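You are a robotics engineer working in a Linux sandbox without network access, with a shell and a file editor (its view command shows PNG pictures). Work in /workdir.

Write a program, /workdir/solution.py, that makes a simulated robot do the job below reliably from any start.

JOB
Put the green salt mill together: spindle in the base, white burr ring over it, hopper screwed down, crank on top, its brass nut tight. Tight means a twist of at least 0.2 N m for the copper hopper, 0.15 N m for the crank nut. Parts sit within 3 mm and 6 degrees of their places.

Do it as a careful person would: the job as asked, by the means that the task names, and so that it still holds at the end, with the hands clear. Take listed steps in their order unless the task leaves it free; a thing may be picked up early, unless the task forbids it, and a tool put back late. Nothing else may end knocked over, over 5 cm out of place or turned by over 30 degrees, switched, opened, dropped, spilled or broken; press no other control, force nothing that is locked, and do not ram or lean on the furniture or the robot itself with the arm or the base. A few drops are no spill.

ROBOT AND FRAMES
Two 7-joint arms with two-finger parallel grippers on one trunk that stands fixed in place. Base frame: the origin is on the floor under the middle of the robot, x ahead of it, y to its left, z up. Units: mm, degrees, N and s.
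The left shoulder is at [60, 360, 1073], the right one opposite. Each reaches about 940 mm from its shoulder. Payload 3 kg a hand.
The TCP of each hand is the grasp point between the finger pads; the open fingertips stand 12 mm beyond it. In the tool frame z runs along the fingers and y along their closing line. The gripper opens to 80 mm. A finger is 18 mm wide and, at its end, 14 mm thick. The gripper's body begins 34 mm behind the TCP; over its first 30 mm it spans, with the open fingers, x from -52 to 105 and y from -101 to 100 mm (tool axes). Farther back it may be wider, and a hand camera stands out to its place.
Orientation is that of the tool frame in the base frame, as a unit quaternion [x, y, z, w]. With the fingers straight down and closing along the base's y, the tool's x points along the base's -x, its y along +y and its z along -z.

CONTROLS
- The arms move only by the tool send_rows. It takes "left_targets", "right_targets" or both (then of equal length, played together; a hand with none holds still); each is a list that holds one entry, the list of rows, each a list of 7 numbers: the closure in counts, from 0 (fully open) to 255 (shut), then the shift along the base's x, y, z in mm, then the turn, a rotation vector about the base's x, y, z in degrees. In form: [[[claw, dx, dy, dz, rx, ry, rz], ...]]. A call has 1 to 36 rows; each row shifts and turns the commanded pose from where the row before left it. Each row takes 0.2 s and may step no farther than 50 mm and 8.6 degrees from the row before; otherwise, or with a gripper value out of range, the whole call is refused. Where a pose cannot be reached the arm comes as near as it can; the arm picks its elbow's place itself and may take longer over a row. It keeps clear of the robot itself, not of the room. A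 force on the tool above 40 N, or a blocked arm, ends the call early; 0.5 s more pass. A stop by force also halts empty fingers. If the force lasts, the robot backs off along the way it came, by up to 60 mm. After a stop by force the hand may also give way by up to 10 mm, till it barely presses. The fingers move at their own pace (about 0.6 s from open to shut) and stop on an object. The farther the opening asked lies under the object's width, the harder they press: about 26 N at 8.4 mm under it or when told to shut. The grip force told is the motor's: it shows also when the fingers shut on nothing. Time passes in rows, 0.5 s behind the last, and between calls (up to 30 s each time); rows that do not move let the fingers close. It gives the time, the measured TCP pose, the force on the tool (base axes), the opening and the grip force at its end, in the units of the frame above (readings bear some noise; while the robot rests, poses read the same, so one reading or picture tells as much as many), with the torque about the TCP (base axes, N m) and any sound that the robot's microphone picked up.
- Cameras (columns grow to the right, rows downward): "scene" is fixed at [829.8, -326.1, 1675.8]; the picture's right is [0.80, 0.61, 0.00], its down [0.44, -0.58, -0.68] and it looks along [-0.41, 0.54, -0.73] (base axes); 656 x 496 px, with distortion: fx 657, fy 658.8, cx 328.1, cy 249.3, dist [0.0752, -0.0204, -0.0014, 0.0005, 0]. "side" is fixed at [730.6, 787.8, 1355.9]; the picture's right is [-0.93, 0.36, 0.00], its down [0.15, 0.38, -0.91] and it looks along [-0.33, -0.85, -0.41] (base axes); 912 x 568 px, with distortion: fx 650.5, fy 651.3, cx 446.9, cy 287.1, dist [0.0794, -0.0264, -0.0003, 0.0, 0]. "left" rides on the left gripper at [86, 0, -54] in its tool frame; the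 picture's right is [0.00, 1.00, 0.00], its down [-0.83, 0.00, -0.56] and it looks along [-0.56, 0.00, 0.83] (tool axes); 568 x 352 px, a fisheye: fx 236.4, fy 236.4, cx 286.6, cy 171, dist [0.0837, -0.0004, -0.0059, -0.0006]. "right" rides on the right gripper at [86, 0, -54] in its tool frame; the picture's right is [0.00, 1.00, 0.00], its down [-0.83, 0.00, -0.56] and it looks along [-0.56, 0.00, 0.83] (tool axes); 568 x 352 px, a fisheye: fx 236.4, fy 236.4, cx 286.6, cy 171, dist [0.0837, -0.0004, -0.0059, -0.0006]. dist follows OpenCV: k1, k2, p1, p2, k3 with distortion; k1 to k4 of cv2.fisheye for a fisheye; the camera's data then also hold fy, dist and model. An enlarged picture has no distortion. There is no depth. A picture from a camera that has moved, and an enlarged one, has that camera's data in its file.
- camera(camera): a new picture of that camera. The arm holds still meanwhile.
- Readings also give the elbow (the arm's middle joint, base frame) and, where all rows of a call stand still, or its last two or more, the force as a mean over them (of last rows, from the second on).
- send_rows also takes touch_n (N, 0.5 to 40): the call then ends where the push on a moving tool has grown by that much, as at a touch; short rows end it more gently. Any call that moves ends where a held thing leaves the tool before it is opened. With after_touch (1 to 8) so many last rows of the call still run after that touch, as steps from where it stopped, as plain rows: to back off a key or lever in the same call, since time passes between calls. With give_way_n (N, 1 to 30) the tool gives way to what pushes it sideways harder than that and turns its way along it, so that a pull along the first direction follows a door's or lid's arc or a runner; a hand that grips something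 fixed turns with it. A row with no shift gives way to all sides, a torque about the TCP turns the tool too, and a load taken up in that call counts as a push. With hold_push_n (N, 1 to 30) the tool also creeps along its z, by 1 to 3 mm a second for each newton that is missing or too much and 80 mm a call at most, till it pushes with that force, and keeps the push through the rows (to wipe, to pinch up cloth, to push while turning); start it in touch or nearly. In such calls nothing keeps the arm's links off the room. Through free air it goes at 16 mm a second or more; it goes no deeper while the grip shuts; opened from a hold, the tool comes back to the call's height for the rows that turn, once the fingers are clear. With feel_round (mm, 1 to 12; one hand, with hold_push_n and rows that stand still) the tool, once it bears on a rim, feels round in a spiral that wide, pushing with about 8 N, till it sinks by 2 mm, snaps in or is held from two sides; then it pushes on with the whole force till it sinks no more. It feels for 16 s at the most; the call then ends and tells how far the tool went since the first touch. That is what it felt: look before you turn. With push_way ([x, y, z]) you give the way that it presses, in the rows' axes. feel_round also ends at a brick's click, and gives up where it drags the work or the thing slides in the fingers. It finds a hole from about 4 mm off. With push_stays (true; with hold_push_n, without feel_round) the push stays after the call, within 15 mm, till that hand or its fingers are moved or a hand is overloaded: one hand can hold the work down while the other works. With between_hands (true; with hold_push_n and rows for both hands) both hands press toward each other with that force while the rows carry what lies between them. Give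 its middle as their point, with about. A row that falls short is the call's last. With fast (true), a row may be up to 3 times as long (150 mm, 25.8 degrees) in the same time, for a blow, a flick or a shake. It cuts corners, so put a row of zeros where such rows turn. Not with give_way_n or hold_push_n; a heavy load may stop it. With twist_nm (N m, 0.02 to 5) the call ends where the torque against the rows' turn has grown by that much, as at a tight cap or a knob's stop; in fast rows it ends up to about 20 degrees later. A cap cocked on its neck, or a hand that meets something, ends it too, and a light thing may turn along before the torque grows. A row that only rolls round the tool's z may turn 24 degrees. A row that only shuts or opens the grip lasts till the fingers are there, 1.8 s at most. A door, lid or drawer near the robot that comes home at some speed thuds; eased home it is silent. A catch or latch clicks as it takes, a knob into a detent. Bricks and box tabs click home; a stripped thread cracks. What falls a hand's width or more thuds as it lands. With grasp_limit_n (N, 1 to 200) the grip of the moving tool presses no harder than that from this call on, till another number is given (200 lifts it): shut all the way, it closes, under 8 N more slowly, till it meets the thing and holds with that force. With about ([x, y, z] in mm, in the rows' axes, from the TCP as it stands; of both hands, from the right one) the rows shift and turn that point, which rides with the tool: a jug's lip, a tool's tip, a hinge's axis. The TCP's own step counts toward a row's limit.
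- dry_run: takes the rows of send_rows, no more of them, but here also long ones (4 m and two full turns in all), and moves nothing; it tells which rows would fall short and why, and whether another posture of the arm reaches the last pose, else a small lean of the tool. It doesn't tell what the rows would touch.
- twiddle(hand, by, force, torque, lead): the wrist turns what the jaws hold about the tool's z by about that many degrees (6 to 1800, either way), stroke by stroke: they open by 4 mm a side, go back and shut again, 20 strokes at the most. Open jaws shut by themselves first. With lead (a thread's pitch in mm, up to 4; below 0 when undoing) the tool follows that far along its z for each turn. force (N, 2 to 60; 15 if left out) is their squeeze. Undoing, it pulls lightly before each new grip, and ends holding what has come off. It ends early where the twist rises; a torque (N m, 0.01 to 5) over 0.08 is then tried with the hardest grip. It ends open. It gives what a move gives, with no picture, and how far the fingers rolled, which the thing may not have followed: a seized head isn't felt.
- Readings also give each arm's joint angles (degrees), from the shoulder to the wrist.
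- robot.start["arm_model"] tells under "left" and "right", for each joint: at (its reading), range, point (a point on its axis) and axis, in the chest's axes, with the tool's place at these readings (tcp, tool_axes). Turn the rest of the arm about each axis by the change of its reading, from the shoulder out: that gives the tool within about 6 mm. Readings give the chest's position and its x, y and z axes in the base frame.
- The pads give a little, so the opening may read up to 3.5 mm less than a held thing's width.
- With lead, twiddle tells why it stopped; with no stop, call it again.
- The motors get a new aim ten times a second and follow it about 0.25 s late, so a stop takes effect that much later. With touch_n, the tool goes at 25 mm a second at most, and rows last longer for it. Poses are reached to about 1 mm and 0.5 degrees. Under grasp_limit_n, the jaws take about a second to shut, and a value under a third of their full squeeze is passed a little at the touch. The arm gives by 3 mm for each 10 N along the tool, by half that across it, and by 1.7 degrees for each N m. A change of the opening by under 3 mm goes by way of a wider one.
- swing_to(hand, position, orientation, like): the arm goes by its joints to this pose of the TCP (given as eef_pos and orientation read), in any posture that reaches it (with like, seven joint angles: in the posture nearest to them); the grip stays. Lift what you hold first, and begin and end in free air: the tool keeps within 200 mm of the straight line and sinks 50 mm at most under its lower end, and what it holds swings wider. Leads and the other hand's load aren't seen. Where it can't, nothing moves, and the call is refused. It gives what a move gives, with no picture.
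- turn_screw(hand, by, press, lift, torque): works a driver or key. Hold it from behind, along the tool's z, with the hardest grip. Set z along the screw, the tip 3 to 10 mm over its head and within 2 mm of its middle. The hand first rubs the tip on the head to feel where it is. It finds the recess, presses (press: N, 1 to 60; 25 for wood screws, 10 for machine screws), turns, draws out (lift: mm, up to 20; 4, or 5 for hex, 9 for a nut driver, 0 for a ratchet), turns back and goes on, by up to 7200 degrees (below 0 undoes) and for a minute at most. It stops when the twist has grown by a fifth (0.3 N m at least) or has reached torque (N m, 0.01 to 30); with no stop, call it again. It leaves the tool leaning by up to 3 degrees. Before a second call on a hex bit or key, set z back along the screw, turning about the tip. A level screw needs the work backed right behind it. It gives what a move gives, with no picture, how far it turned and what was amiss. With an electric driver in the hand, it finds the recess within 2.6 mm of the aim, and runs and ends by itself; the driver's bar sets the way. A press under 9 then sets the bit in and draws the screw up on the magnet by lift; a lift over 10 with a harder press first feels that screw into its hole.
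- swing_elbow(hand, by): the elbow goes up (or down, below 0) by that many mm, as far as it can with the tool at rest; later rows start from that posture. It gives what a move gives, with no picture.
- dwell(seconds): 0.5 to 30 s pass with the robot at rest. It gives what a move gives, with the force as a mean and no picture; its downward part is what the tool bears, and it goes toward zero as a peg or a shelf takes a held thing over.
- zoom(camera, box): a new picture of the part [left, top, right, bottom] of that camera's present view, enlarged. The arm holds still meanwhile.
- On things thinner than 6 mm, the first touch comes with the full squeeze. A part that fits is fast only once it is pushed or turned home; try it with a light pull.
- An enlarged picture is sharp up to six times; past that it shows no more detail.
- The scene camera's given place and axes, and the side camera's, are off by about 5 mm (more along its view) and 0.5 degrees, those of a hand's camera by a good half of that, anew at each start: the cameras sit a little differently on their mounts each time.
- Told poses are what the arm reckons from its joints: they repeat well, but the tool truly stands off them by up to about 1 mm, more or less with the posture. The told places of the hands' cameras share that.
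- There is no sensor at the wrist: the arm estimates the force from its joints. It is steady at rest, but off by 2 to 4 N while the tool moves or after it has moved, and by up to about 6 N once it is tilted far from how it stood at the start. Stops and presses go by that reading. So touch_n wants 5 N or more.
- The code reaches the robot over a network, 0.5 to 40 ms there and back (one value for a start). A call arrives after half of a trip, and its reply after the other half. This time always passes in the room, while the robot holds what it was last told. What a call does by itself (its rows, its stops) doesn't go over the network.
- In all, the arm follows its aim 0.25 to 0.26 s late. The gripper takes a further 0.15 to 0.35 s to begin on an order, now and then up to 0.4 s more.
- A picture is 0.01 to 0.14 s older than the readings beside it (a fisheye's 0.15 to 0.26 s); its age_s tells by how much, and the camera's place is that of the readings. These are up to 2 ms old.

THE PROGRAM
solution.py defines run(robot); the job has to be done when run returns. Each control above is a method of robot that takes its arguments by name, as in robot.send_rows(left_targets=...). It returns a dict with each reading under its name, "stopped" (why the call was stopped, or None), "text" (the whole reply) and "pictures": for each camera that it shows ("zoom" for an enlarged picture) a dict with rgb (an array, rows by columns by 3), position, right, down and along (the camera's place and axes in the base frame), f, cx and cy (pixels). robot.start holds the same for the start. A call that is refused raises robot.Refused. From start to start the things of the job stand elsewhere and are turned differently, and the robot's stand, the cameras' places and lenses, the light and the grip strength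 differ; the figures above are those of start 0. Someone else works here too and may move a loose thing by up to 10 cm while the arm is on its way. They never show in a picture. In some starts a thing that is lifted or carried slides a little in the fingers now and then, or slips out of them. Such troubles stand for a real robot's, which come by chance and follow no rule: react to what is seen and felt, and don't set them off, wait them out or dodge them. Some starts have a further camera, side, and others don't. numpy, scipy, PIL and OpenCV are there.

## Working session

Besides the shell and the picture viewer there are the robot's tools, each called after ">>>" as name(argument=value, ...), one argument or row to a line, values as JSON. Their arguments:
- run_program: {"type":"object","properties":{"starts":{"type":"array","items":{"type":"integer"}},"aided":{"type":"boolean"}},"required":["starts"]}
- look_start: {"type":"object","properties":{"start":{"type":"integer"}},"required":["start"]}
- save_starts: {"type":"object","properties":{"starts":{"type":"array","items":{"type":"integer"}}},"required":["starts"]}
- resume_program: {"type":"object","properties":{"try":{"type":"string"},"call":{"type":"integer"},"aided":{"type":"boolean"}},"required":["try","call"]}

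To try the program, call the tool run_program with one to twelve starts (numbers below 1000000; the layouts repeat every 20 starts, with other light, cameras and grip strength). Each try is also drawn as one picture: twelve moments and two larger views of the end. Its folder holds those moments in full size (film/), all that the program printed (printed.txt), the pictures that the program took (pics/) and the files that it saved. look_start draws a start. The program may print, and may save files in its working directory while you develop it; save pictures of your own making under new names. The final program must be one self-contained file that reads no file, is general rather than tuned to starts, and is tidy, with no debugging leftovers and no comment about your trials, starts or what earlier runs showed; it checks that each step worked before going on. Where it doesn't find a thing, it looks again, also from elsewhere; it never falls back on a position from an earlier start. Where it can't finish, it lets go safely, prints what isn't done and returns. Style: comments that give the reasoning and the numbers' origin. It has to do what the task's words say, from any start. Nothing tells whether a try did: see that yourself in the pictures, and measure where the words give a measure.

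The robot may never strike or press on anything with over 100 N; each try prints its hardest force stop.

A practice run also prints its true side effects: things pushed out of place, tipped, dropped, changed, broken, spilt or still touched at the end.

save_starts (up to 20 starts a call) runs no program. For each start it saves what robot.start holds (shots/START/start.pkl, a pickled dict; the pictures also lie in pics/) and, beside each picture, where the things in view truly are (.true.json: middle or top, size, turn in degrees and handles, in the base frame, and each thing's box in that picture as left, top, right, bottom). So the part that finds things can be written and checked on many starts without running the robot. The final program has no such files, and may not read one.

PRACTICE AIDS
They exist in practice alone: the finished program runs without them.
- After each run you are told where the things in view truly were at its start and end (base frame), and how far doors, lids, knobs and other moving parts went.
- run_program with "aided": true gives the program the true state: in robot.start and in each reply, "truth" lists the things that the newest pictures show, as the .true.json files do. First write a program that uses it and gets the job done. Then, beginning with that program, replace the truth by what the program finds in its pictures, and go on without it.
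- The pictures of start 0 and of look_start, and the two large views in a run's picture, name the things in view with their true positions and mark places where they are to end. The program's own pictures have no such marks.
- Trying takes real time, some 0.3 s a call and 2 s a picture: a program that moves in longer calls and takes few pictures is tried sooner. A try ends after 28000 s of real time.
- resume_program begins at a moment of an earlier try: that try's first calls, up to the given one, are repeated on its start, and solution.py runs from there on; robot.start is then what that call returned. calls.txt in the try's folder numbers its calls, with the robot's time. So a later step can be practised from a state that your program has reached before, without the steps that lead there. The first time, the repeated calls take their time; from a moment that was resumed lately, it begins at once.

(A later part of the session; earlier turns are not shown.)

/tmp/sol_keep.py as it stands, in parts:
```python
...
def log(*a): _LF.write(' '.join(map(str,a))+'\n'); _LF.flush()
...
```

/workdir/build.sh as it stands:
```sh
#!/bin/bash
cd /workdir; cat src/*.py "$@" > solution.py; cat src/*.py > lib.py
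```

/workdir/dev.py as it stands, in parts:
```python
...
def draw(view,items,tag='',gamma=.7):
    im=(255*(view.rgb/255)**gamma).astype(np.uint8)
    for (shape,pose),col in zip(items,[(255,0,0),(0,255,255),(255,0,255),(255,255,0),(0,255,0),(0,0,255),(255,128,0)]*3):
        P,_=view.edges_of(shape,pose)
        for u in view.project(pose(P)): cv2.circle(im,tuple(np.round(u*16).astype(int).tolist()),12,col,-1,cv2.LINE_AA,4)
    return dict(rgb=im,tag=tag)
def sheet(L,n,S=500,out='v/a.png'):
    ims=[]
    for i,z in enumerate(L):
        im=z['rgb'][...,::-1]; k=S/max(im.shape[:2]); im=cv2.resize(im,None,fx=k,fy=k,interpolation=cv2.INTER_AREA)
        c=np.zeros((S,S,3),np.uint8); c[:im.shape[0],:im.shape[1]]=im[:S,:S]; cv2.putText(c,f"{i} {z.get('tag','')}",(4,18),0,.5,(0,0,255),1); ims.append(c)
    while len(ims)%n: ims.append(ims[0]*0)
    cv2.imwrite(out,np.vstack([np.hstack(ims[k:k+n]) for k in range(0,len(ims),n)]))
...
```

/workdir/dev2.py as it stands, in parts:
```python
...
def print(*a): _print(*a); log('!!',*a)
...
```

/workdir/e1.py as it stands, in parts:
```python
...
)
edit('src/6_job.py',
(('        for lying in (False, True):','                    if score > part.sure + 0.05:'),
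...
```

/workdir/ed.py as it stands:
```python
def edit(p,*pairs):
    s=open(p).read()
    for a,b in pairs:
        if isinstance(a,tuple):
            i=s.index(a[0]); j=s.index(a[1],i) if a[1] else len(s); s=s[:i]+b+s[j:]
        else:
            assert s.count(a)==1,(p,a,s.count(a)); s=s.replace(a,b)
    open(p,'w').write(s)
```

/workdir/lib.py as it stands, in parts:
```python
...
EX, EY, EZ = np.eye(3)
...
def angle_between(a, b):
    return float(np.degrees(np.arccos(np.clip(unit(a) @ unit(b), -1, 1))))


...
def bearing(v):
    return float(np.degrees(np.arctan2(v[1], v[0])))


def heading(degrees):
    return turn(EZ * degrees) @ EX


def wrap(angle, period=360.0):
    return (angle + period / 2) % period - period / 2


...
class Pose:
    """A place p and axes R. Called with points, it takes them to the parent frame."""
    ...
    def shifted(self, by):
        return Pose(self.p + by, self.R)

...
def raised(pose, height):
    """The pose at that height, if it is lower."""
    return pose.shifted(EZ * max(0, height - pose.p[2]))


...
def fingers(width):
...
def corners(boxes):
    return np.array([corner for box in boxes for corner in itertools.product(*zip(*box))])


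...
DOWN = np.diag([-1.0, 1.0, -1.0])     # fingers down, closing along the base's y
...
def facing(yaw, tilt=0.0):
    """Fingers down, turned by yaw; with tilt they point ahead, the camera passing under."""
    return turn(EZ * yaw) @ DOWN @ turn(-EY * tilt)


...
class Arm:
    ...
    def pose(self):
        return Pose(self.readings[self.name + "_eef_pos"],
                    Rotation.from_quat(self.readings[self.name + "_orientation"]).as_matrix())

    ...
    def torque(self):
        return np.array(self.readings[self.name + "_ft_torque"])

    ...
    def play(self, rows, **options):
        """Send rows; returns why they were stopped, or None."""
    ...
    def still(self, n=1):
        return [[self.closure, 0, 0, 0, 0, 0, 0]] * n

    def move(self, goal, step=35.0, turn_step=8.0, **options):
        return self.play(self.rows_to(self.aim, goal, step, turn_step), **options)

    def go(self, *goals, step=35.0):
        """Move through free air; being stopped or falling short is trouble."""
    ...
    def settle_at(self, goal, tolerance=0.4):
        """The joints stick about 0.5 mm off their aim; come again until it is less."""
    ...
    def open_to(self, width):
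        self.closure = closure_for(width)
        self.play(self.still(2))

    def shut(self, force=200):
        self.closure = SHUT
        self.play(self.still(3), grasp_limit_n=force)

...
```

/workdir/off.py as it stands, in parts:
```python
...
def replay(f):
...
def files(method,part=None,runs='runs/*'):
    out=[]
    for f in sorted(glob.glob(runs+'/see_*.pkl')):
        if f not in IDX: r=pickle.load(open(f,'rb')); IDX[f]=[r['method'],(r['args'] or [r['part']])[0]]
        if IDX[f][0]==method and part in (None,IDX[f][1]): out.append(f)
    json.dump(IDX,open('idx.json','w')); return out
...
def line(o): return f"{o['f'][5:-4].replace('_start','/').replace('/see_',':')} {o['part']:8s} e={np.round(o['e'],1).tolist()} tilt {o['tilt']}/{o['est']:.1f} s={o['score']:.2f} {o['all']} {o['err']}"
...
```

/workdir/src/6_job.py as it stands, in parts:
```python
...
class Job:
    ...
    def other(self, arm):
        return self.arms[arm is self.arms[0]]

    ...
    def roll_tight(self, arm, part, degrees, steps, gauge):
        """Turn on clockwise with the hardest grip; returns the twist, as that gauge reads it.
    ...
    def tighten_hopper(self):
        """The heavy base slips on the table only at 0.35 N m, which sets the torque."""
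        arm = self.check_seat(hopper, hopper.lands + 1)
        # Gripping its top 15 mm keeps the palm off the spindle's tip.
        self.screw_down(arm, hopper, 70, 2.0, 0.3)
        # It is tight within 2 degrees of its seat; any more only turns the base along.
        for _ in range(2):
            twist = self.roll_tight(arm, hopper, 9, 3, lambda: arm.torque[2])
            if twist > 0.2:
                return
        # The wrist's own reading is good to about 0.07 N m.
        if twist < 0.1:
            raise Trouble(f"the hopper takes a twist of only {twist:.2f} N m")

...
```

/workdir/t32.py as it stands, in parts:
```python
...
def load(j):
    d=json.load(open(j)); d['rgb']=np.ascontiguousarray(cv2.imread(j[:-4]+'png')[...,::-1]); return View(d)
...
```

```bash
cd /workdir
cat zs.py; ls runs/076_start81 runs/076_start81/pics | head -20; grep -c . runs/076_start81/calls.txt; grep -n "zoom\|twiddle" runs/076_start81/calls.txt | awk '{printf "%s:%s:%s ",$1,$2,substr($4,1,1)}'
```

```text
"""zs.py RUNDIR t0 t1 ncol size : sheet of the zoom pictures taken between those robot times"""
import sys,glob,cv2,numpy as np
d=sys.argv[1]; t0,t1=map(float,sys.argv[2:4]); nc,sz=map(int,sys.argv[4:6])
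T=[float(l.split()[1]) for l in open(d+'/calls.txt') if l.split()[-1] in('zoom','camera')]
N=[int(l.split()[0]) for l in open(d+'/calls.txt') if l.split()[-1] in('zoom','camera')]
F=sorted(glob.glob(d+'/pics/*zoom.png')); ims=[]
for t,n,f in zip(T,N,F):
    if t0<=t<=t1:
        im=cv2.resize(cv2.imread(f),(sz,sz),interpolation=cv2.INTER_AREA); cv2.putText(im,f'#{n} {t:.0f}s',(3,16),0,.55,(0,0,255),2); ims.append(im)
print(len(ims),len(T),len(F))
ims+=[np.zeros_like(ims[0])]*(-len(ims)%nc); cv2.imwrite('v/a.png',np.vstack([np.hstack(ims[k:k+nc]) for k in range(0,len(ims),nc)]))
runs/076_start81:
calls.txt
film
film.png
pics
printed.txt
solution.py

runs/076_start81/pics:
000_left.json
000_left.png
000_right.json
000_right.png
000_scene.json
000_scene.png
000_side.json
000_side.png
004_zoom.json
004_zoom.png
007_zoom.json
739
3:3:6.1:z 6:6:8.7:z 11:11:15.6:z 15:15:18.0:z 16:16:18.0:z 17:17:23.2:z 18:18:32.3:z 19:19:40.0:z 20:20:42.6:z 26:26:51.8:z 27:27:56.2:z 32:32:64.0:z 53:53:94.6:z 54:54:95.5:z 71:71:119.7:z 72:72:120.1:z 80:80:130.6:z 88:88:152.6:z 111:111:188.6:z 118:118:206.0:z 134:134:233.2:z 135:135:233.5:z 150:150:259.6:z 151:151:260.1:z 157:157:265.4:z 162:162:273.8:z 184:184:306.4:z 185:185:306.8:z 201:201:333.5:z 202:202:334.1:z 208:208:413.7:t 210:210:415.0:z 216:216:448.4:t 218:218:449.7:z 234:234:467.2:z 235:235:467.8:z 241:241:476.6:z 246:246:487.9:z 261:261:513.1:z 262:262:533.5:z 263:263:534.5:z 268:268:542.4:z 275:275:574.7:z 280:280:604.0:z 283:283:632.4:z 294:294:674.0:z 295:295:689.9:z 314:314:705.0:z 333:333:725.0:z 347:347:749.9:z 360:360:812.5:z 366:366:824.7:z 387:387:859.0:z 388:388:879.1:z 389:389:880.0:z 394:394:887.5:z 395:395:905.3:z 396:396:906.1:z 401:401:914.5:z 402:402:944.5:z 403:403:945.4:z 408:408:952.8:z 409:409:982.8:z 410:410:983.7:z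 413:413:986.9:z 419:419:1023.8:z 424:424:1059.0:z 427:427:1092.4:z 441:441:1157.4:z 447:447:1173.6:z 460:460:1198.7:z 461:461:1200.9:z 462:462:1201.8:z 467:467:1209.5:z 468:468:1228.8:z 469:469:1229.8:z 474:474:1238.2:z 475:475:1268.2:z 476:476:1269.2:z 481:481:1276.7:z 482:482:1306.7:z 483:483:1307.6:z 488:488:1315.1:z 494:494:1352.0:z 495:495:1382.0:z 496:496:1382.9:z 501:501:1390.4:z 502:502:1420.4:z 503:503:1421.3:z 516:516:1444.7:z 517:517:1445.6:z 518:518:1446.1:z 521:521:1450.7:z 522:522:1451.6:z 523:523:1452.1:z 526:526:1458.6:z 527:527:1459.6:z 528:528:1460.1:z 532:532:1465.2:z 533:533:1465.3:z 534:534:1495.3:z 585:585:1511.6:z 634:634:1531.0:z 681:681:1566.8:z 730:730:1586.2:z 
```

View /workdir/runs/076_start81/film.png

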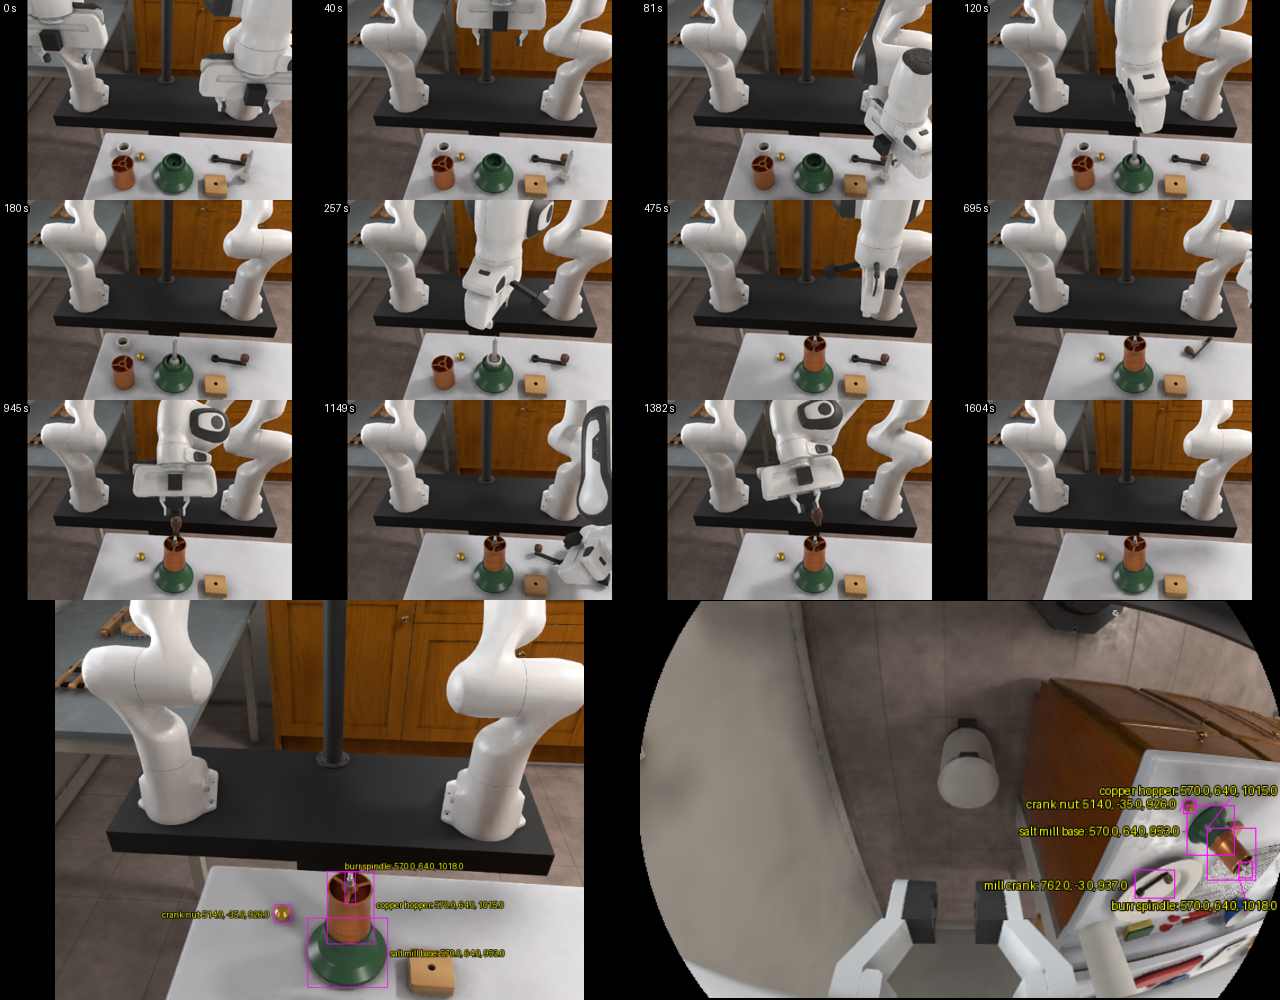

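```bash
cd /workdir && python3 zs.py runs/076_start81 470 1470 8 220
```

```text
64 105 103
```

View /workdir/v/a.png

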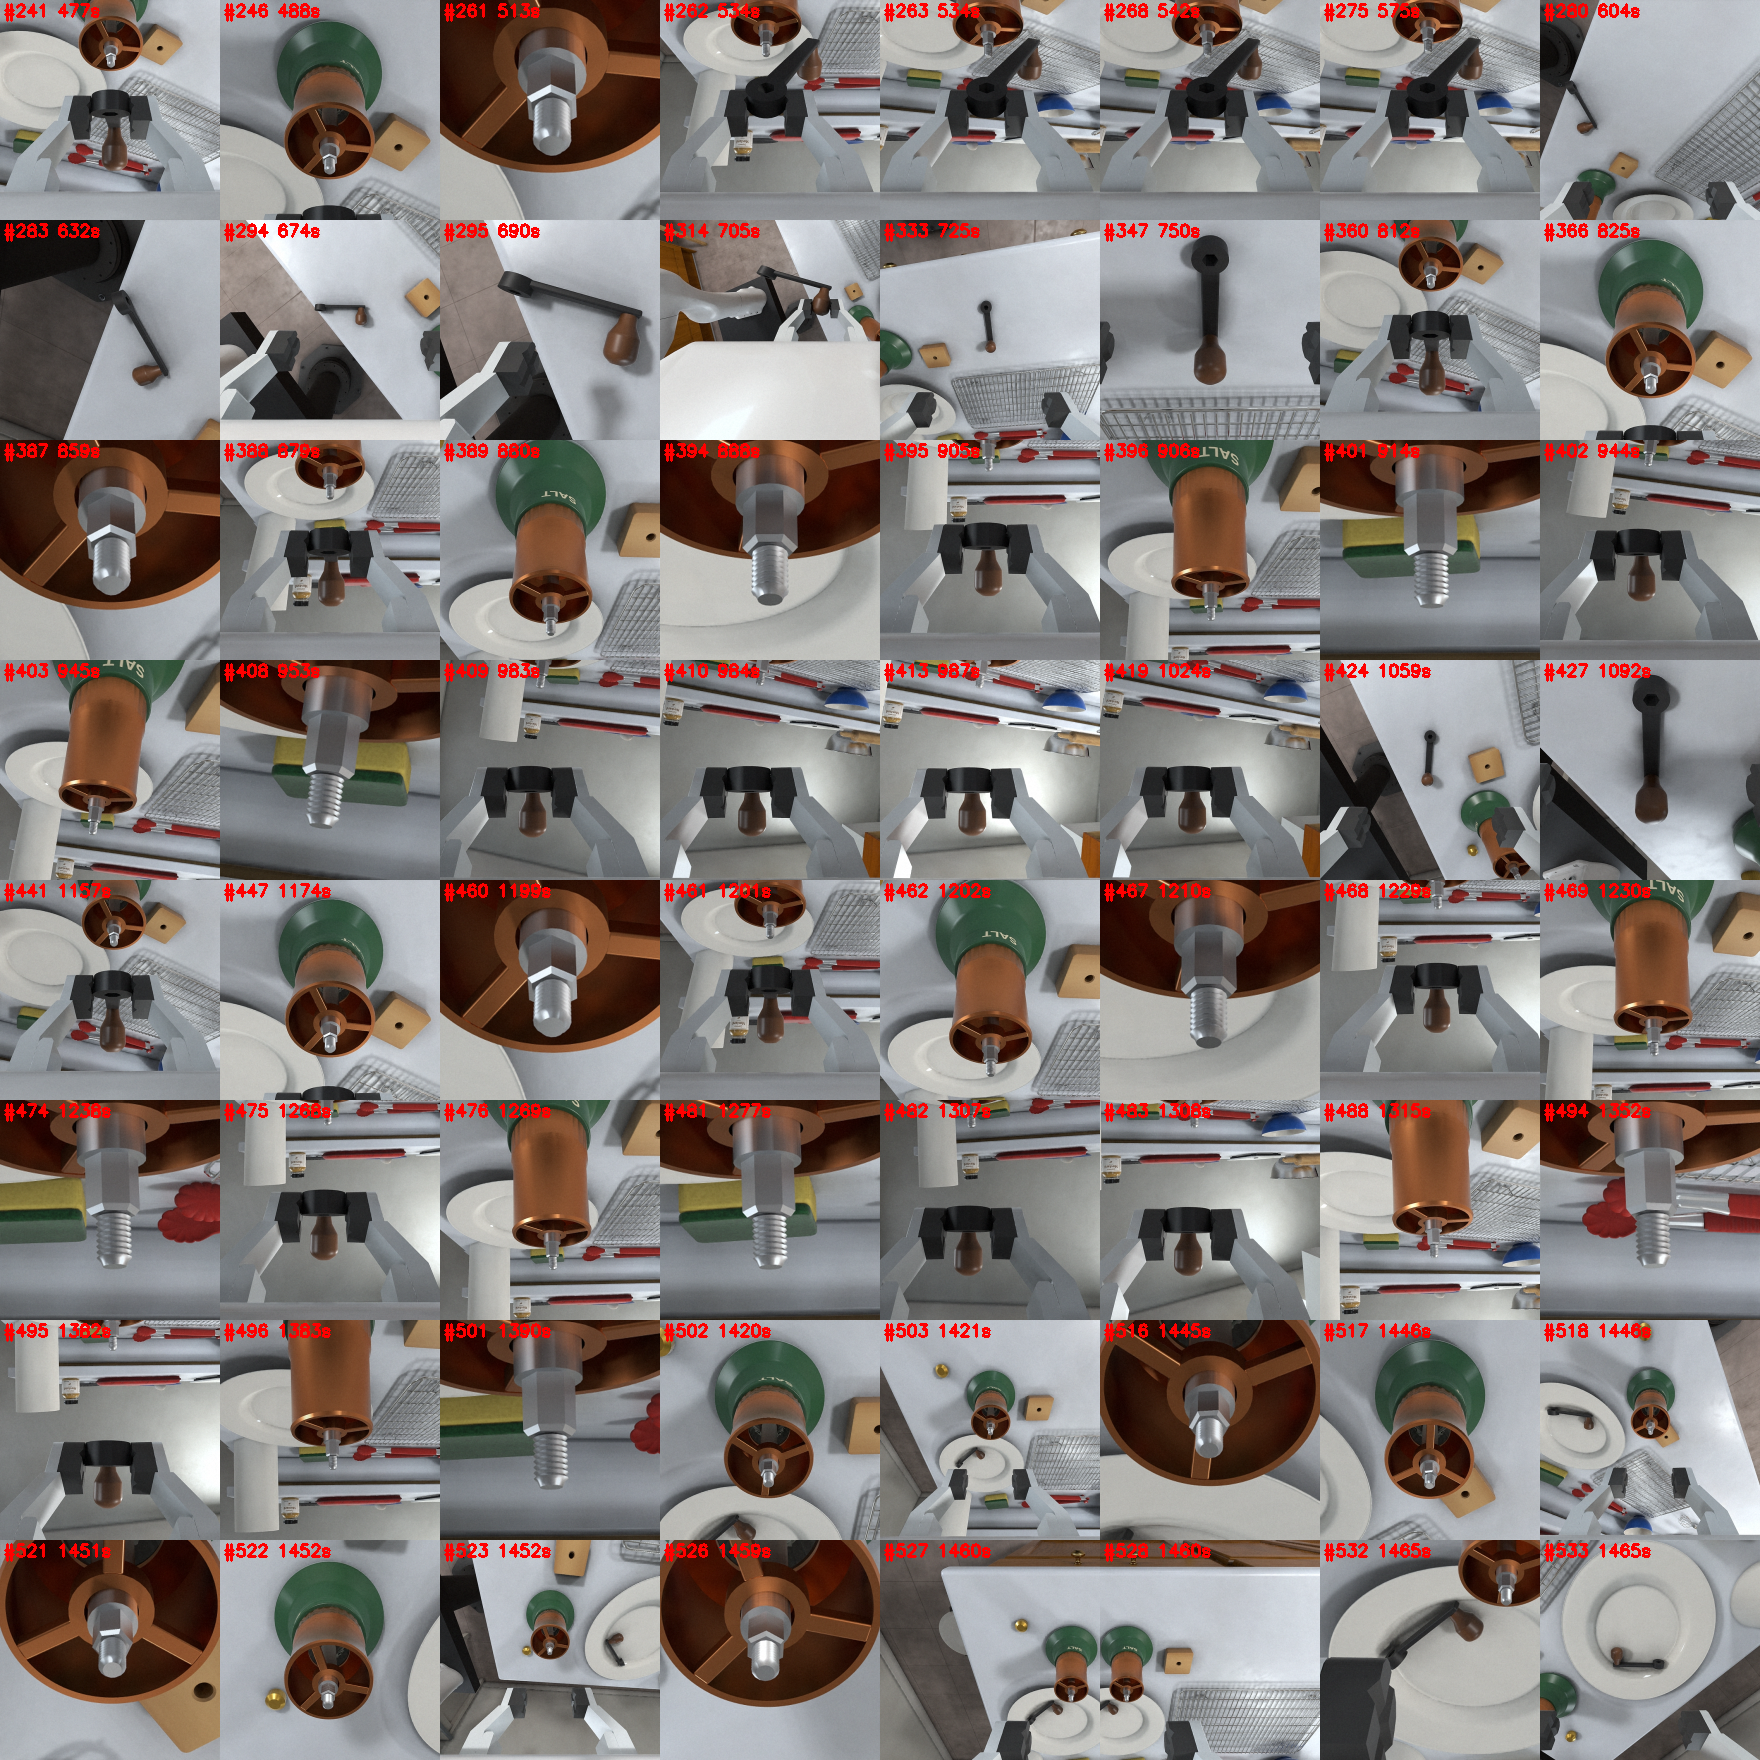

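```bash
cd /workdir && python3 - <<'E'
from ed import edit
edit('src/6_job.py',
("""        # It is tight within 2 degrees of its seat; any more only turns the base along.
        for _ in range(2):
            twist = self.roll_tight(arm, hopper, 9, 3, lambda: arm.torque[2])
            if twist > 0.2:
                return
        # The wrist's own reading is good to about 0.07 N m.
        if twist < 0.1:
""","""        # A new grip can turn it back by a few degrees; once tight, it only turns the base along.
        for _ in range(2):
            twist = self.roll_tight(arm, hopper, 15, 5, lambda: arm.torque[2])
            if twist > 0.25:
                break
        if twist < 0.2:
"""))
E
cat > grip1.py <<'E'


def run(robot):
    st=dict(robot.start); st.update(robot.dwell(seconds=0.5)); pics={}
    for c in ('left','right'): pics[c]=robot.camera(camera=c)['pictures'][c]
    st['pictures']=pics; st.setdefault('arm_model',{'left':{'point':[[60,360,0]]},'right':{'point':[[60,-360,0]]}})
    robot.start=st; job=Job(robot); arm,other=job.arms
    for a in job.arms: a.go(raised(a.aim,1200))
    other.go(Pose((330,-500,1230),DOWN))
    def tr(cam='left'):
        return next((t for t in robot.camera(camera=cam).get('truth',[]) if 'crank' in t['name'] and 'nut' not in t['name']),None)
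    arm.go(Pose((500,200,1160),facing(-90)))
    for name,x,off,tilt,clear in TRIALS:
        t=tr(); 
        if not t or t['tilt']>8: print('lost',t); break
        yaw=t['yaw']; hub=np.r_[t['centre'][:2],918]-40.2*heading(yaw)
        if x==80: hand=Pose(hub+80*heading(yaw)+EZ*(clear+3.5),facing(yaw+off,tilt))
        else:
            hand=Pose(hub+x*heading(yaw)+EZ*8,facing(yaw+off,tilt))@Pose(-EZ*3.5)
            hand=hand.shifted(EZ*(918+clear-hand(corners(fingers(22)))[:,2].min()))
        arm.open_to(36); arm.go(Pose((*hand.p[:2],1030),hand.R),step=30); arm.go(hand.shifted(EZ*8),step=12); arm.settle_at(hand.shifted(EZ*8))
        s=arm.move(hand,1,touch_n=7); z=arm.pose.p[2]-918
        arm.shut(); w=arm.width; down=arm.aim; arm.move(down.shifted(EZ*20),4); out=[]
        for force in (200,16,12,8):
            arm.play(arm.still(6),grasp_limit_n=force)
            arm.play([[255,0,0,4,0,0,0],[255,0,0,-4,0,0,0]]*2+arm.still(8))
            t=tr(); out.append((arm.readings['left_grip_force'],t and t['tilt'],t and t['centre'][2]))
            if not t or t['tilt']>7: break
        print(name,f'x {x} off {off} tilt {tilt} clear {clear} tcp {z:.1f} stop {bool(s)} w {w}',out)
        arm.move(down,3); arm.play(arm.still(1),grasp_limit_n=200); arm.open_to(40); arm.go(Pose((*hand.p[:2],1060),hand.R),step=20)
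TRIALS=[('hub',0,0,0,1.6),('hub low',0,0,0,0.0),('hub lower',0,0,0,-1.5),('arm',24,0,0,0.0),('arm high',24,0,0,1.0),('knob',80,0,0,25.5),('hub 45',0,45,0,1.6),('hub 90',0,90,0,4.6),('hub -15',0,0,-15,1.6)]
E
./build.sh grip1.py; sed -n 228,242p runs/076_start81/calls.txt | tr '\n' ';'
```

```text
228 460.7 s dwell;229 462.2 s dwell;230 463.7 s dwell;231 463.8 s camera;232 465.9 s send_rows;233 467.2 s dwell;234 467.2 s zoom;235 467.8 s zoom;236 470.4 s dry_run;237 470.4 s dry_run;238 471.5 s send_rows;239 475.2 s send_rows;240 476.6 s dwell;241 476.6 s zoom;242 479.7 s dry_run;
```

>>> resume_program(
  try="runs/076_start81",
  call=11,
  aided=true,
)

```text
start 81: the program crashed; ended at 199 s after 126 calls; force stops 3, the hardest at 49 N; side effects: sm spindle is still touched; picture: runs/077_start81/film.png
truly, at the start (base frame, mm): salt mill base middle [570.0, 63.0, 953.0], turned -93.0 degrees; burr spindle middle [561.0, 256.0, 976.0], turned -159.0 degrees; burr ring middle [491.0, -91.0, 929.0], turned 86.0 degrees; mill crank middle [507.0, 224.0, 937.0], turned 84.0 degrees; copper hopper middle [595.0, -69.0, 955.0], turned 46.0 degrees; crank nut middle [514.0, -35.0, 926.0], turned 104.0 degrees; spindle block middle [597.0, 175.0, 928.0], turned -90.0 degrees; dinner plate middle [795.0, 30.0, 930.0], turned -90.0 degrees; cooling rack middle [805.0, 390.0, 927.0], turned -90.0 degrees; end drawer middle [625.0, 78.0, 770.0], slid to 0.0 (shut 0.0, open 400.0)
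truly, at the end (base frame, mm): salt mill base middle [570.0, 63.0, 953.0], turned -93.0 degrees; burr spindle middle [568.0, 254.0, 976.0], turned -160.0 degrees; burr ring middle [491.0, -91.0, 929.0], turned 86.0 degrees; mill crank middle [509.0, 224.0, 937.0], turned 78.0 degrees; copper hopper middle [595.0, -69.0, 955.0], turned 46.0 degrees; crank nut middle [514.0, -35.0, 926.0], turned 104.0 degrees; spindle block middle [597.0, 175.0, 928.0], turned -90.0 degrees; end drawer middle [625.0, 78.0, 770.0], slid to 0.0 (shut 0.0, open 400.0); cooling rack middle [805.0, 390.0, 927.0], turned -90.0 degrees; dinner plate middle [795.0, 30.0, 930.0], turned -90.0 degrees; linen drawer middle [625.0, 536.0, 770.0], slid to 0.0 (shut 0.0, open 400.0)
truly, parts that move: end drawer slides from 0 (shut) to 400 (open) mm: 0 at the start, 0 to 0 on the way, 0 at the end; linen drawer slides from 0 (shut) to 400 (open) mm: 0 at the start, 0 to 0 on the way, 0 at the end
hub x 0 off 0 tilt 0 clear 1.6 tcp 13.9 stop False w 22.1 [(21.1, 6, 953.0), (20.8, 9, 951.0)]
hub low x 0 off 0 tilt 0 clear 0.0 tcp 12.6 stop False w 22.1 [(21.0, 0, 956.0), (20.8, 0, 956.0), (12.7, 13, 947.0)]
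hub lower x 0 off 0 tilt 0 clear -1.5 tcp 12.4 stop False w 28.1 [(20.5, 12, 947.0)]
arm x 24 off 0 tilt 0 clear 0.0 tcp 12.3 stop False w 11.3 [(20.6, 13, 947.0)]
arm high x 24 off 0 tilt 0 clear 1.0 tcp 13.2 stop False w 11.1 [(21.2, 0, 957.0), (21.0, 0, 957.0), (13.5, 0, 957.0), (8.7, 0, 957.0)]
Traceback (most recent call last):
  File "solution.py", line 1925, in run
    arm.open_to(36); arm.go(Pose((*hand.p[:2],1030),hand.R),step=30); arm.go(hand.shifted(EZ*8),step=12); arm.settle_at(hand.shifted(EZ*8))
                                                                      ~~~~~~^^^^^^^^^^^^^^^^^^^^^^^^^^^^
  File "solution.py", line 848, in go
    raise Trouble(f"the {self.name} arm was stopped: {stopped}")
<run_path>.Trouble: the left arm was stopped: stopped in row 7 (left hand): the force on the tool passed its limit at 49 N (the readings are from after the stop); the commanded pose is now the measured one
```

```bash
cd /workdir; python3 - <<'E'
s=open('grip1.py').read()
s=s.replace("hand=hand.shifted(EZ*(918+clear-hand(corners(fingers(22)))[:,2].min()))","hand=hand.shifted(EZ*(918-hand(corners(fingers(22)))[:,2].min()))")
s=s.replace("s=arm.move(hand,1,touch_n=7); z=arm.pose.p[2]-918","arm.move(hand.shifted(EZ*3),4,touch_n=7); s=arm.move(hand.shifted(-EZ*4),1,touch_n=7); z0=arm.pose.p[2]-918; f0=arm.force[2]; arm.aim=arm.pose\n        if clear: arm.move(arm.aim.shifted(EZ*clear),1)\n        z=arm.pose.p[2]-918; f1=arm.force[2]")
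s=s.replace("(200,16,12,8)","(200,14,11,8)").replace("tcp {z:.1f}","touch {z0:.1f} F {f0} tcp {z:.1f} F {f1}")
s=s[:s.index("TRIALS=[")]+"TRIALS=[('hub',0,0,0,.4),('hub',0,0,0,0),('arm',24,0,0,.4),('arm',24,0,0,0),('hub',0,0,0,.8),('arm',24,0,0,.8),('hub',0,0,0,.4),('arm',24,0,0,.4),('arm',24,0,0,1.5),('hub',0,-20,0,.4),('hub',0,0,-15,.4)]\n"
open('grip2.py','w').write(s)
E
./build.sh grip2.py
```

```text
(no output)
```

>>> resume_program(
  try="runs/076_start81",
  call=11,
  aided=true,
)

```text
start 81: the program ran to its end; ended at 448 s after 301 calls; force stops 0; side effects: none; picture: runs/078_start81/film.png
truly, at the start (base frame, mm): salt mill base middle [570.0, 63.0, 953.0], turned -93.0 degrees; burr spindle middle [561.0, 256.0, 976.0], turned -159.0 degrees; burr ring middle [491.0, -91.0, 929.0], turned 86.0 degrees; mill crank middle [507.0, 224.0, 937.0], turned 84.0 degrees; copper hopper middle [595.0, -69.0, 955.0], turned 46.0 degrees; crank nut middle [514.0, -35.0, 926.0], turned 104.0 degrees; spindle block middle [597.0, 175.0, 928.0], turned -90.0 degrees; dinner plate middle [795.0, 30.0, 930.0], turned -90.0 degrees; cooling rack middle [805.0, 390.0, 927.0], turned -90.0 degrees; end drawer middle [625.0, 78.0, 770.0], slid to 0.0 (shut 0.0, open 400.0)
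truly, at the end (base frame, mm): salt mill base middle [570.0, 63.0, 953.0], turned -93.0 degrees; burr spindle middle [561.0, 256.0, 976.0], turned -159.0 degrees; burr ring middle [491.0, -91.0, 929.0], turned 86.0 degrees; mill crank middle [503.0, 226.0, 937.0], turned 87.0 degrees; copper hopper middle [595.0, -69.0, 955.0], turned 46.0 degrees; crank nut middle [514.0, -35.0, 926.0], turned 104.0 degrees; spindle block middle [597.0, 175.0, 928.0], turned -90.0 degrees; end drawer middle [625.0, 78.0, 770.0], slid to 0.0 (shut 0.0, open 400.0); dinner plate middle [795.0, 30.0, 930.0], turned -90.0 degrees; cooling rack middle [805.0, 390.0, 927.0], turned -90.0 degrees
truly, parts that move: end drawer slides from 0 (shut) to 400 (open) mm: 0 at the start, 0 to 0 on the way, 0 at the end; linen drawer slides from 0 (shut) to 400 (open) mm: 0 at the start, 0 to 0 on the way, 0 at the end
hub x 0 off 0 tilt 0 clear 0.4 touch 12.5 F 1.8 tcp 12.5 F 1.7 stop True w 22.1 [(21.1, 0, 958.0), (12.6, 14, 948.0)]
hub x 0 off 0 tilt 0 clear 0 touch 12.6 F 1.1 tcp 12.6 F 1.1 stop True w 22.1 [(21.2, 0, 957.0), (12.3, 13, 947.0)]
arm x 24 off 0 tilt 0 clear 0.4 touch 12.4 F 1.5 tcp 12.4 F 1.2 stop True w 11.1 [(21.0, 0, 957.0), (12.7, 0, 957.0), (11.0, 0, 957.0), (8.6, 0, 957.0)]
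arm x 24 off 0 tilt 0 clear 0 touch 12.5 F 2.7 tcp 12.5 F 2.7 stop True w 11.1 [(20.4, 0, 957.0), (12.6, 0, 957.0), (11.0, 0, 957.0), (8.6, 0, 957.0)]
hub x 0 off 0 tilt 0 clear 0.8 touch 12.7 F 1.4 tcp 12.9 F 1.1 stop True w 22.1 [(20.8, 0, 958.0), (12.6, 14, 947.0)]
arm x 24 off 0 tilt 0 clear 0.8 touch 12.3 F 1.4 tcp 13.5 F 0.1 stop True w 11.3 [(20.6, 0, 957.0), (13.0, 0, 957.0), (10.3, 0, 957.0), (8.6, 0, 957.0)]
hub x 0 off 0 tilt 0 clear 0.4 touch 12.4 F 1.3 tcp 12.4 F 1.4 stop True w 22.1 [(20.4, 0, 957.0), (13.4, 13, 947.0)]
arm x 24 off 0 tilt 0 clear 0.4 touch 12.2 F -0.3 tcp 12.2 F -0.8 stop True w 11.3 [(21.0, 0, 957.0), (13.0, 0, 957.0), (10.9, 0, 957.0), (8.4, 0, 957.0)]
arm x 24 off 0 tilt 0 clear 1.5 touch 12.3 F 1.5 tcp 13.8 F 0.2 stop True w 11.3 [(15.6, 0, 937.0), (15.4, 0, 937.0), (14.9, 0, 937.0), (15.2, 0, 937.0)]
hub x 0 off -20 tilt 0 clear 0.4 touch 12.4 F 1.5 tcp 12.4 F 1.6 stop True w 20.2 [(21.1, 0, 957.0), (12.7, 0, 957.0), (10.3, 1, 957.0), (9.0, 0, 957.0)]
hub x 0 off 0 tilt -15 clear 0.4 touch 14.4 F 0.4 tcp 14.4 F 0.8 stop True w 22.1 [(20.5, 14, 948.0)]
```

```bash
cd /workdir && cat > t38.py <<'E'
import glob,pickle,json,numpy as np
from lib import *
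IDX=json.load(open('idx.json'))
rows=[]
for d in sorted(glob.glob('runs/0[4-7]*')):
    import os,re
    if not os.path.exists(d+'/log.txt'): continue
    gf=re.findall(r"grasp_limit_n': 200.*gf=(\d+\.\d)",open(d+'/log.txt').read())
    last=None
    for f in sorted(glob.glob(d+'/see_*.pkl')):
        if f in IDX and IDX[f][1]!='crank': continue
        r=pickle.load(open(f,'rb'))
        if r['method']=='see_loose' and r['args']==['crank']: last=1
        if r['method']=='see_held' and r['part']=='crank' and last:
            last=None; held=Pose(*r['held']); T=r['truth'].get('crank'); tool=Pose(*r['tool']); now=tool@held
            if not T or abs(held.p[0])>20: continue
            off=wrap(np.degrees(np.arctan2(held.R[1,0],-held.R[0,0])))
            rows.append((float(gf[0]),d[5:],round(off),round(angle_between(held.axis,-EZ)),round(held.p[2],1),r['width'],T['tilt'],round(wrap(T['yaw']-bearing(now.R[:,0])))))
print('grip run off handtilt footz width droop dyaw')
for r in sorted(rows): print(*r)
E
python3 t38.py
```

```text
grip run off handtilt footz width droop dyaw
20.4 057_start37 -20 0 13.4 20.1 0 -4
20.8 071_start110 0 0 13.6 22.0 0 0
20.8 071_start110 0 15 15.1 22.0 39 -1
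20.9 053_start45 0 0 14.0 22.0 25 -1
21.0 072_start45 0 0 13.4 22.0 19 0
21.5 072_start110 0 15 15.2 22.0 38 2
21.8 053_start57 0 0 14.3 22.0 6 0
21.9 053_start41 0 0 14.0 22.1 22 1
23.0 057_start56 0 0 14.1 22.0 1 0
23.9 056_start46 0 0 13.6 22.0 10 -1
24.5 057_start59 0 0 14.5 22.0 1 0
25.3 053_start48 0 0 13.7 21.9 0 0
26.6 059_start72 0 0 13.6 22.1 0 0
27.8 051_start15 0 0 13.2 21.9 0 0
28.1 057_start22 0 0 13.8 22.0 1 0
28.1 057_start53 -20 15 15.7 19.1 0 -9
29.9 049_start13 0 0 13.3 22.0 1 -1
29.9 053_start52 0 0 13.8 22.0 0 0
30.1 040_start17 0 0 13.1 22.0 0 -1
30.4 059_start66 0 0 13.8 21.8 1 0
30.7 051_start16 0 0 13.0 22.0 0 0
31.4 057_start51 0 0 13.8 21.9 4 0
31.9 040_start11 0 0 13.1 21.8 0 1
32.0 058_start50 0 15 15.6 22.0 1 0
32.1 071_start112 0 0 13.8 21.8 0 0
32.2 057_start24 0 0 13.3 21.8 0 0
33.1 053_start54 0 0 13.5 21.8 1 0
33.2 051_start18 0 0 12.5 22.1 0 1
33.9 059_start60 -20 0 14.2 20.2 0 -3
34.0 052_start34 0 0 11.8 22.1 3 -2
34.2 053_start47 0 0 14.1 21.9 0 0
34.2 059_start71 0 0 14.2 21.8 1 1
34.3 059_start69 0 15 15.3 21.8 0 0
35.3 059_start67 0 0 13.9 21.8 0 0
36.1 049_start1 0 15 15.0 22.0 4 0
36.1 053_start40 -20 0 13.6 19.4 3 -9
36.2 059_start77 0 0 13.1 21.8 0 0
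36.4 057_start55 0 0 13.5 21.8 0 0
37.0 058_start70 -20 0 14.0 19.6 1 -8
37.9 040_start9 0 1 13.5 21.8 1 1
37.9 040_start9 21 15 14.6 19.2 1 8
38.0 051_start30 0 15 14.8 21.9 1 0
38.9 057_start58 0 0 13.1 21.8 0 0
39.6 053_start42 0 0 13.1 21.9 0 0
39.9 040_start2 0 0 13.0 21.9 0 0
39.9 055_start44 -87 35 25.0 21.4 77 -1
39.9 055_start44 0 0 14.0 21.8 4 0
41.2 053_start43 0 0 13.8 21.8 3 0
41.3 057_start64 0 0 13.4 21.8 0 0
41.8 059_start63 0 0 13.9 21.8 1 0
41.9 057_start49 0 15 15.7 21.8 0 0
43.2 051_start19 0 0 13.0 21.8 1 0
43.4 059_start65 0 0 13.6 21.8 0 0
44.0 059_start61 0 0 13.4 21.6 0 1
44.0 059_start68 0 0 14.1 21.8 0 0
```

```bash
cd /workdir && python3 - <<'E'
s=open('grip2.py').read()
s=s.replace("(200,14,11,8)","(200,14,9)").replace("t and t['tilt'],t and t['centre'][2])","t and t['tilt'],t and t['centre'][2],t and t['yaw']-yaw)")
s=s[:s.index("TRIALS=[")]+"TRIALS=[('hub',0,-20,0,1.6),('hub',0,20,0,1.6),('hub',0,-20,0,2.6),('hub',0,20,0,2.6),('hub',0,-20,-15,1.6),('hub',0,20,15,1.6),('hub',0,-24,0,1.6),('hub',0,24,0,2.6),('hub',0,-16,0,1.6),('hub',0,20,-15,2.4)]\n"
open('grip3.py','w').write(s)
E
./build.sh grip3.py; for r in 057_start37 057_start53 059_start60 053_start40 058_start70 040_start9; do echo $r; cat runs/$r/printed.txt; grep "HELD crank" runs/$r/log.txt; done
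```

```text
057_start37
The mill is together.
  HELD crank true-est [-0.2, -0.7, -0.4] true-prior [-1.0, -3.1, -0.6] tilt true 0 est 0.9
057_start53
crank: the crank is no longer there
The mill is together.
  HELD crank true-est [0.9, 1.7, 0.6] true-prior [0.8, -6.6, 0.4] tilt true 0 est 0.1
059_start60
The mill is together.
  HELD crank true-est [-0.2, -1.0, 0.2] true-prior [-2.2, -0.5, 0.1] tilt true 0 est 0.4
  HELD crank true-est [-0.6, -0.2, 0.5] true-prior [-0.6, -0.3, 0.4] tilt true 0 est 0.1
053_start40
The mill is together.
  HELD crank true-est [-0.0, -3.2, -1.5] true-prior [-5.8, -4.0, -1.2] tilt true 3 est 3.4
  HELD crank true-est [-0.7, -3.1, -0.6] true-prior [-0.5, -3.8, -1.0] tilt true 1 est 0.5
058_start70
burr ring: as it is held, the burr ring cannot be brought to the mill
nut: the nut slipped out of the fingers
nut: as it is held, the nut cannot be brought to the mill
The mill is together.
  HELD crank true-est [1.1, 0.9, 0.1] true-prior [4.5, -3.3, -0.6] tilt true 1 est 1.1
040_start9
crank: the crank cannot be made out in the hand
crank: the crank cannot be made out in the hand
crank: the crank cannot be made out in the hand
The mill is together.
  HELD crank true-est [4.7, -2.6, 6.2] true-prior [6.2, -2.4, 1.2] tilt true 1 est 14.1
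  HELD crank true-est [1.1, -0.1, 0.6] true-prior [0.9, -0.6, -0.5] tilt true 1 est 1.7
```

>>> resume_program(
  try="runs/076_start81",
  call=11,
  aided=true,
)

```text
start 81: the program crashed; ended at 230 s after 147 calls; force stops 1, the hardest at 44 N; side effects: sm base is still touched; picture: runs/079_start81/film.png
truly, at the start (base frame, mm): salt mill base middle [570.0, 63.0, 953.0], turned -93.0 degrees; burr spindle middle [561.0, 256.0, 976.0], turned -159.0 degrees; burr ring middle [491.0, -91.0, 929.0], turned 86.0 degrees; mill crank middle [507.0, 224.0, 937.0], turned 84.0 degrees; copper hopper middle [595.0, -69.0, 955.0], turned 46.0 degrees; crank nut middle [514.0, -35.0, 926.0], turned 104.0 degrees; spindle block middle [597.0, 175.0, 928.0], turned -90.0 degrees; dinner plate middle [795.0, 30.0, 930.0], turned -90.0 degrees; cooling rack middle [805.0, 390.0, 927.0], turned -90.0 degrees; end drawer middle [625.0, 78.0, 770.0], slid to 0.0 (shut 0.0, open 400.0)
truly, at the end (base frame, mm): salt mill base middle [570.0, 63.0, 953.0], turned -93.0 degrees; burr spindle middle [561.0, 256.0, 976.0], turned -159.0 degrees; burr ring middle [491.0, -91.0, 929.0], turned 86.0 degrees; mill crank middle [503.0, 227.0, 937.0], turned 91.0 degrees; copper hopper middle [595.0, -69.0, 955.0], turned 46.0 degrees; crank nut middle [514.0, -35.0, 926.0], turned 104.0 degrees; spindle block middle [597.0, 175.0, 928.0], turned -90.0 degrees; end drawer middle [625.0, 78.0, 770.0], slid to 0.0 (shut 0.0, open 400.0); dinner plate middle [795.0, 30.0, 930.0], turned -90.0 degrees; cooling rack middle [805.0, 390.0, 927.0], turned -90.0 degrees; linen drawer middle [625.0, 536.0, 770.0], slid to 0.0 (shut 0.0, open 400.0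)
truly, parts that move: end drawer slides from 0 (shut) to 400 (open) mm: 0 at the start, 0 to 0 on the way, 0 at the end; linen drawer slides from 0 (shut) to 400 (open) mm: 0 at the start, 0 to 0 on the way, 0 at the end
hub x 0 off -20 tilt 0 clear 1.6 touch 12.5 F 0.6 tcp 13.7 F 0.1 stop True w 20.2 [(21.0, 0, 957.0, 3.0), (13.1, 0, 957.0, 4.0), (9.1, 0, 958.0, 3.0)]
hub x 0 off 20 tilt 0 clear 1.6 touch 12.5 F 1.2 tcp 13.6 F 0.7 stop True w 20.2 [(21.3, 0, 957.0, -5.0), (13.3, 0, 957.0, -5.0), (8.9, 1, 957.0, -5.0)]
hub x 0 off -20 tilt 0 clear 2.6 touch 12.5 F 0.8 tcp 14.8 F -0.4 stop True w 20.2 [(21.2, 0, 957.0, 4.0), (12.9, 1, 957.0, 4.0), (8.5, 1, 957.0, 4.0)]
hub x 0 off 20 tilt 0 clear 2.6 touch 12.4 F 0.0 tcp 14.4 F -1.0 stop True w 20.5 [(21.0, 0, 958.0, -3.0), (12.8, 1, 957.0, -3.0), (8.3, 1, 957.0, -3.0)]
hub x 0 off -20 tilt -15 clear 1.6 touch 14.2 F 1.9 tcp 15.9 F 0.7 stop True w 20.0 [(21.1, 1, 957.0, 6.0), (13.3, 1, 957.0, 6.0), (8.4, 6, 953.0, 7.0)]
Traceback (most recent call last):
  File "solution.py", line 1925, in run
    arm.open_to(36); arm.go(Pose((*hand.p[:2],1030),hand.R),step=30); arm.go(hand.shifted(EZ*8),step=12); arm.settle_at(hand.shifted(EZ*8))
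                                                                      ~~~~~~^^^^^^^^^^^^^^^^^^^^^^^^^^^^
  File "solution.py", line 848, in go
    raise Trouble(f"the {self.name} arm was stopped: {stopped}")
<run_path>.Trouble: the left arm was stopped: stopped in row 2 (left hand): the force on the tool passed its limit at 44 N (the readings are from after the stop); the commanded pose is now the measured one
```

```bash
cd /workdir; ./build.sh; cat > t39.py <<'E'
from off import *
L=[]
for run in '040_start9 053_start40 057_start37 057_start53 058_start70 059_start60'.split():
    for f in files('see_held','crank','runs/'+run)[:2]:
        t=time.time(); o=replay(f); r=pickle.load(open(f,'rb')); print(line(o),'dyaw',round(wrap(r['truth']['crank']['yaw']-bearing(o['pose'].R[:,0])),1),round(time.time()-t))
        L.append(draw(o['view'],[(o['shape'],o['pose'])],o['f'][5:-4]))
sheet(L,3,568)
E
python3 t39.py
```

```text
040/9:021 crank    e=[0.4, -1.4, 1.3] tilt 1/2.3 s=0.75 [0.73, 0.75, 0.74, 0.76]  dyaw 0.9 1
040/9:022 crank    e=[0.5, -1.7, 1.9] tilt 1/2.2 s=0.72 [0.74, 0.72, 0.74, 0.73]  dyaw 1.3 1
053/40:021 crank    e=[-3.0, 1.1, -1.5] tilt 3/3.4 s=0.80 [0.33, 0.41, 0.8, 0.8]  dyaw -0.6 2
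053/40:024 crank    e=[-3.1, 0.9, -0.6] tilt 1/0.4 s=0.83 [0.8, 0.83, 0.81, 0.83]  dyaw -0.4 1
057/37:021 crank    e=[0.1, 0.8, -0.4] tilt 0/0.9 s=0.87 [0.88, 0.87, 0.88, 0.87]  dyaw -0.0 2
057/53:022 crank    e=[-1.4, -1.3, 0.6] tilt 0/0.1 s=0.83 [0.75, 0.83, 0.75, 0.83]  dyaw 3.0 2
058/70:023 crank    e=[-1.4, 0.2, 0.1] tilt 1/1.1 s=0.88 [0.87, 0.88, 0.87, 0.87]  dyaw 0.1 2
059/60:021 crank    e=[-0.9, 0.5, 0.2] tilt 0/0.4 s=0.91 [0.91, 0.91, 0.91, 0.91]  dyaw 0.2 2
059/60:024 crank    e=[-0.1, 0.6, 0.5] tilt 0/0.1 s=0.89 [0.89, 0.89, 0.89, 0.89]  dyaw -0.2 2
```

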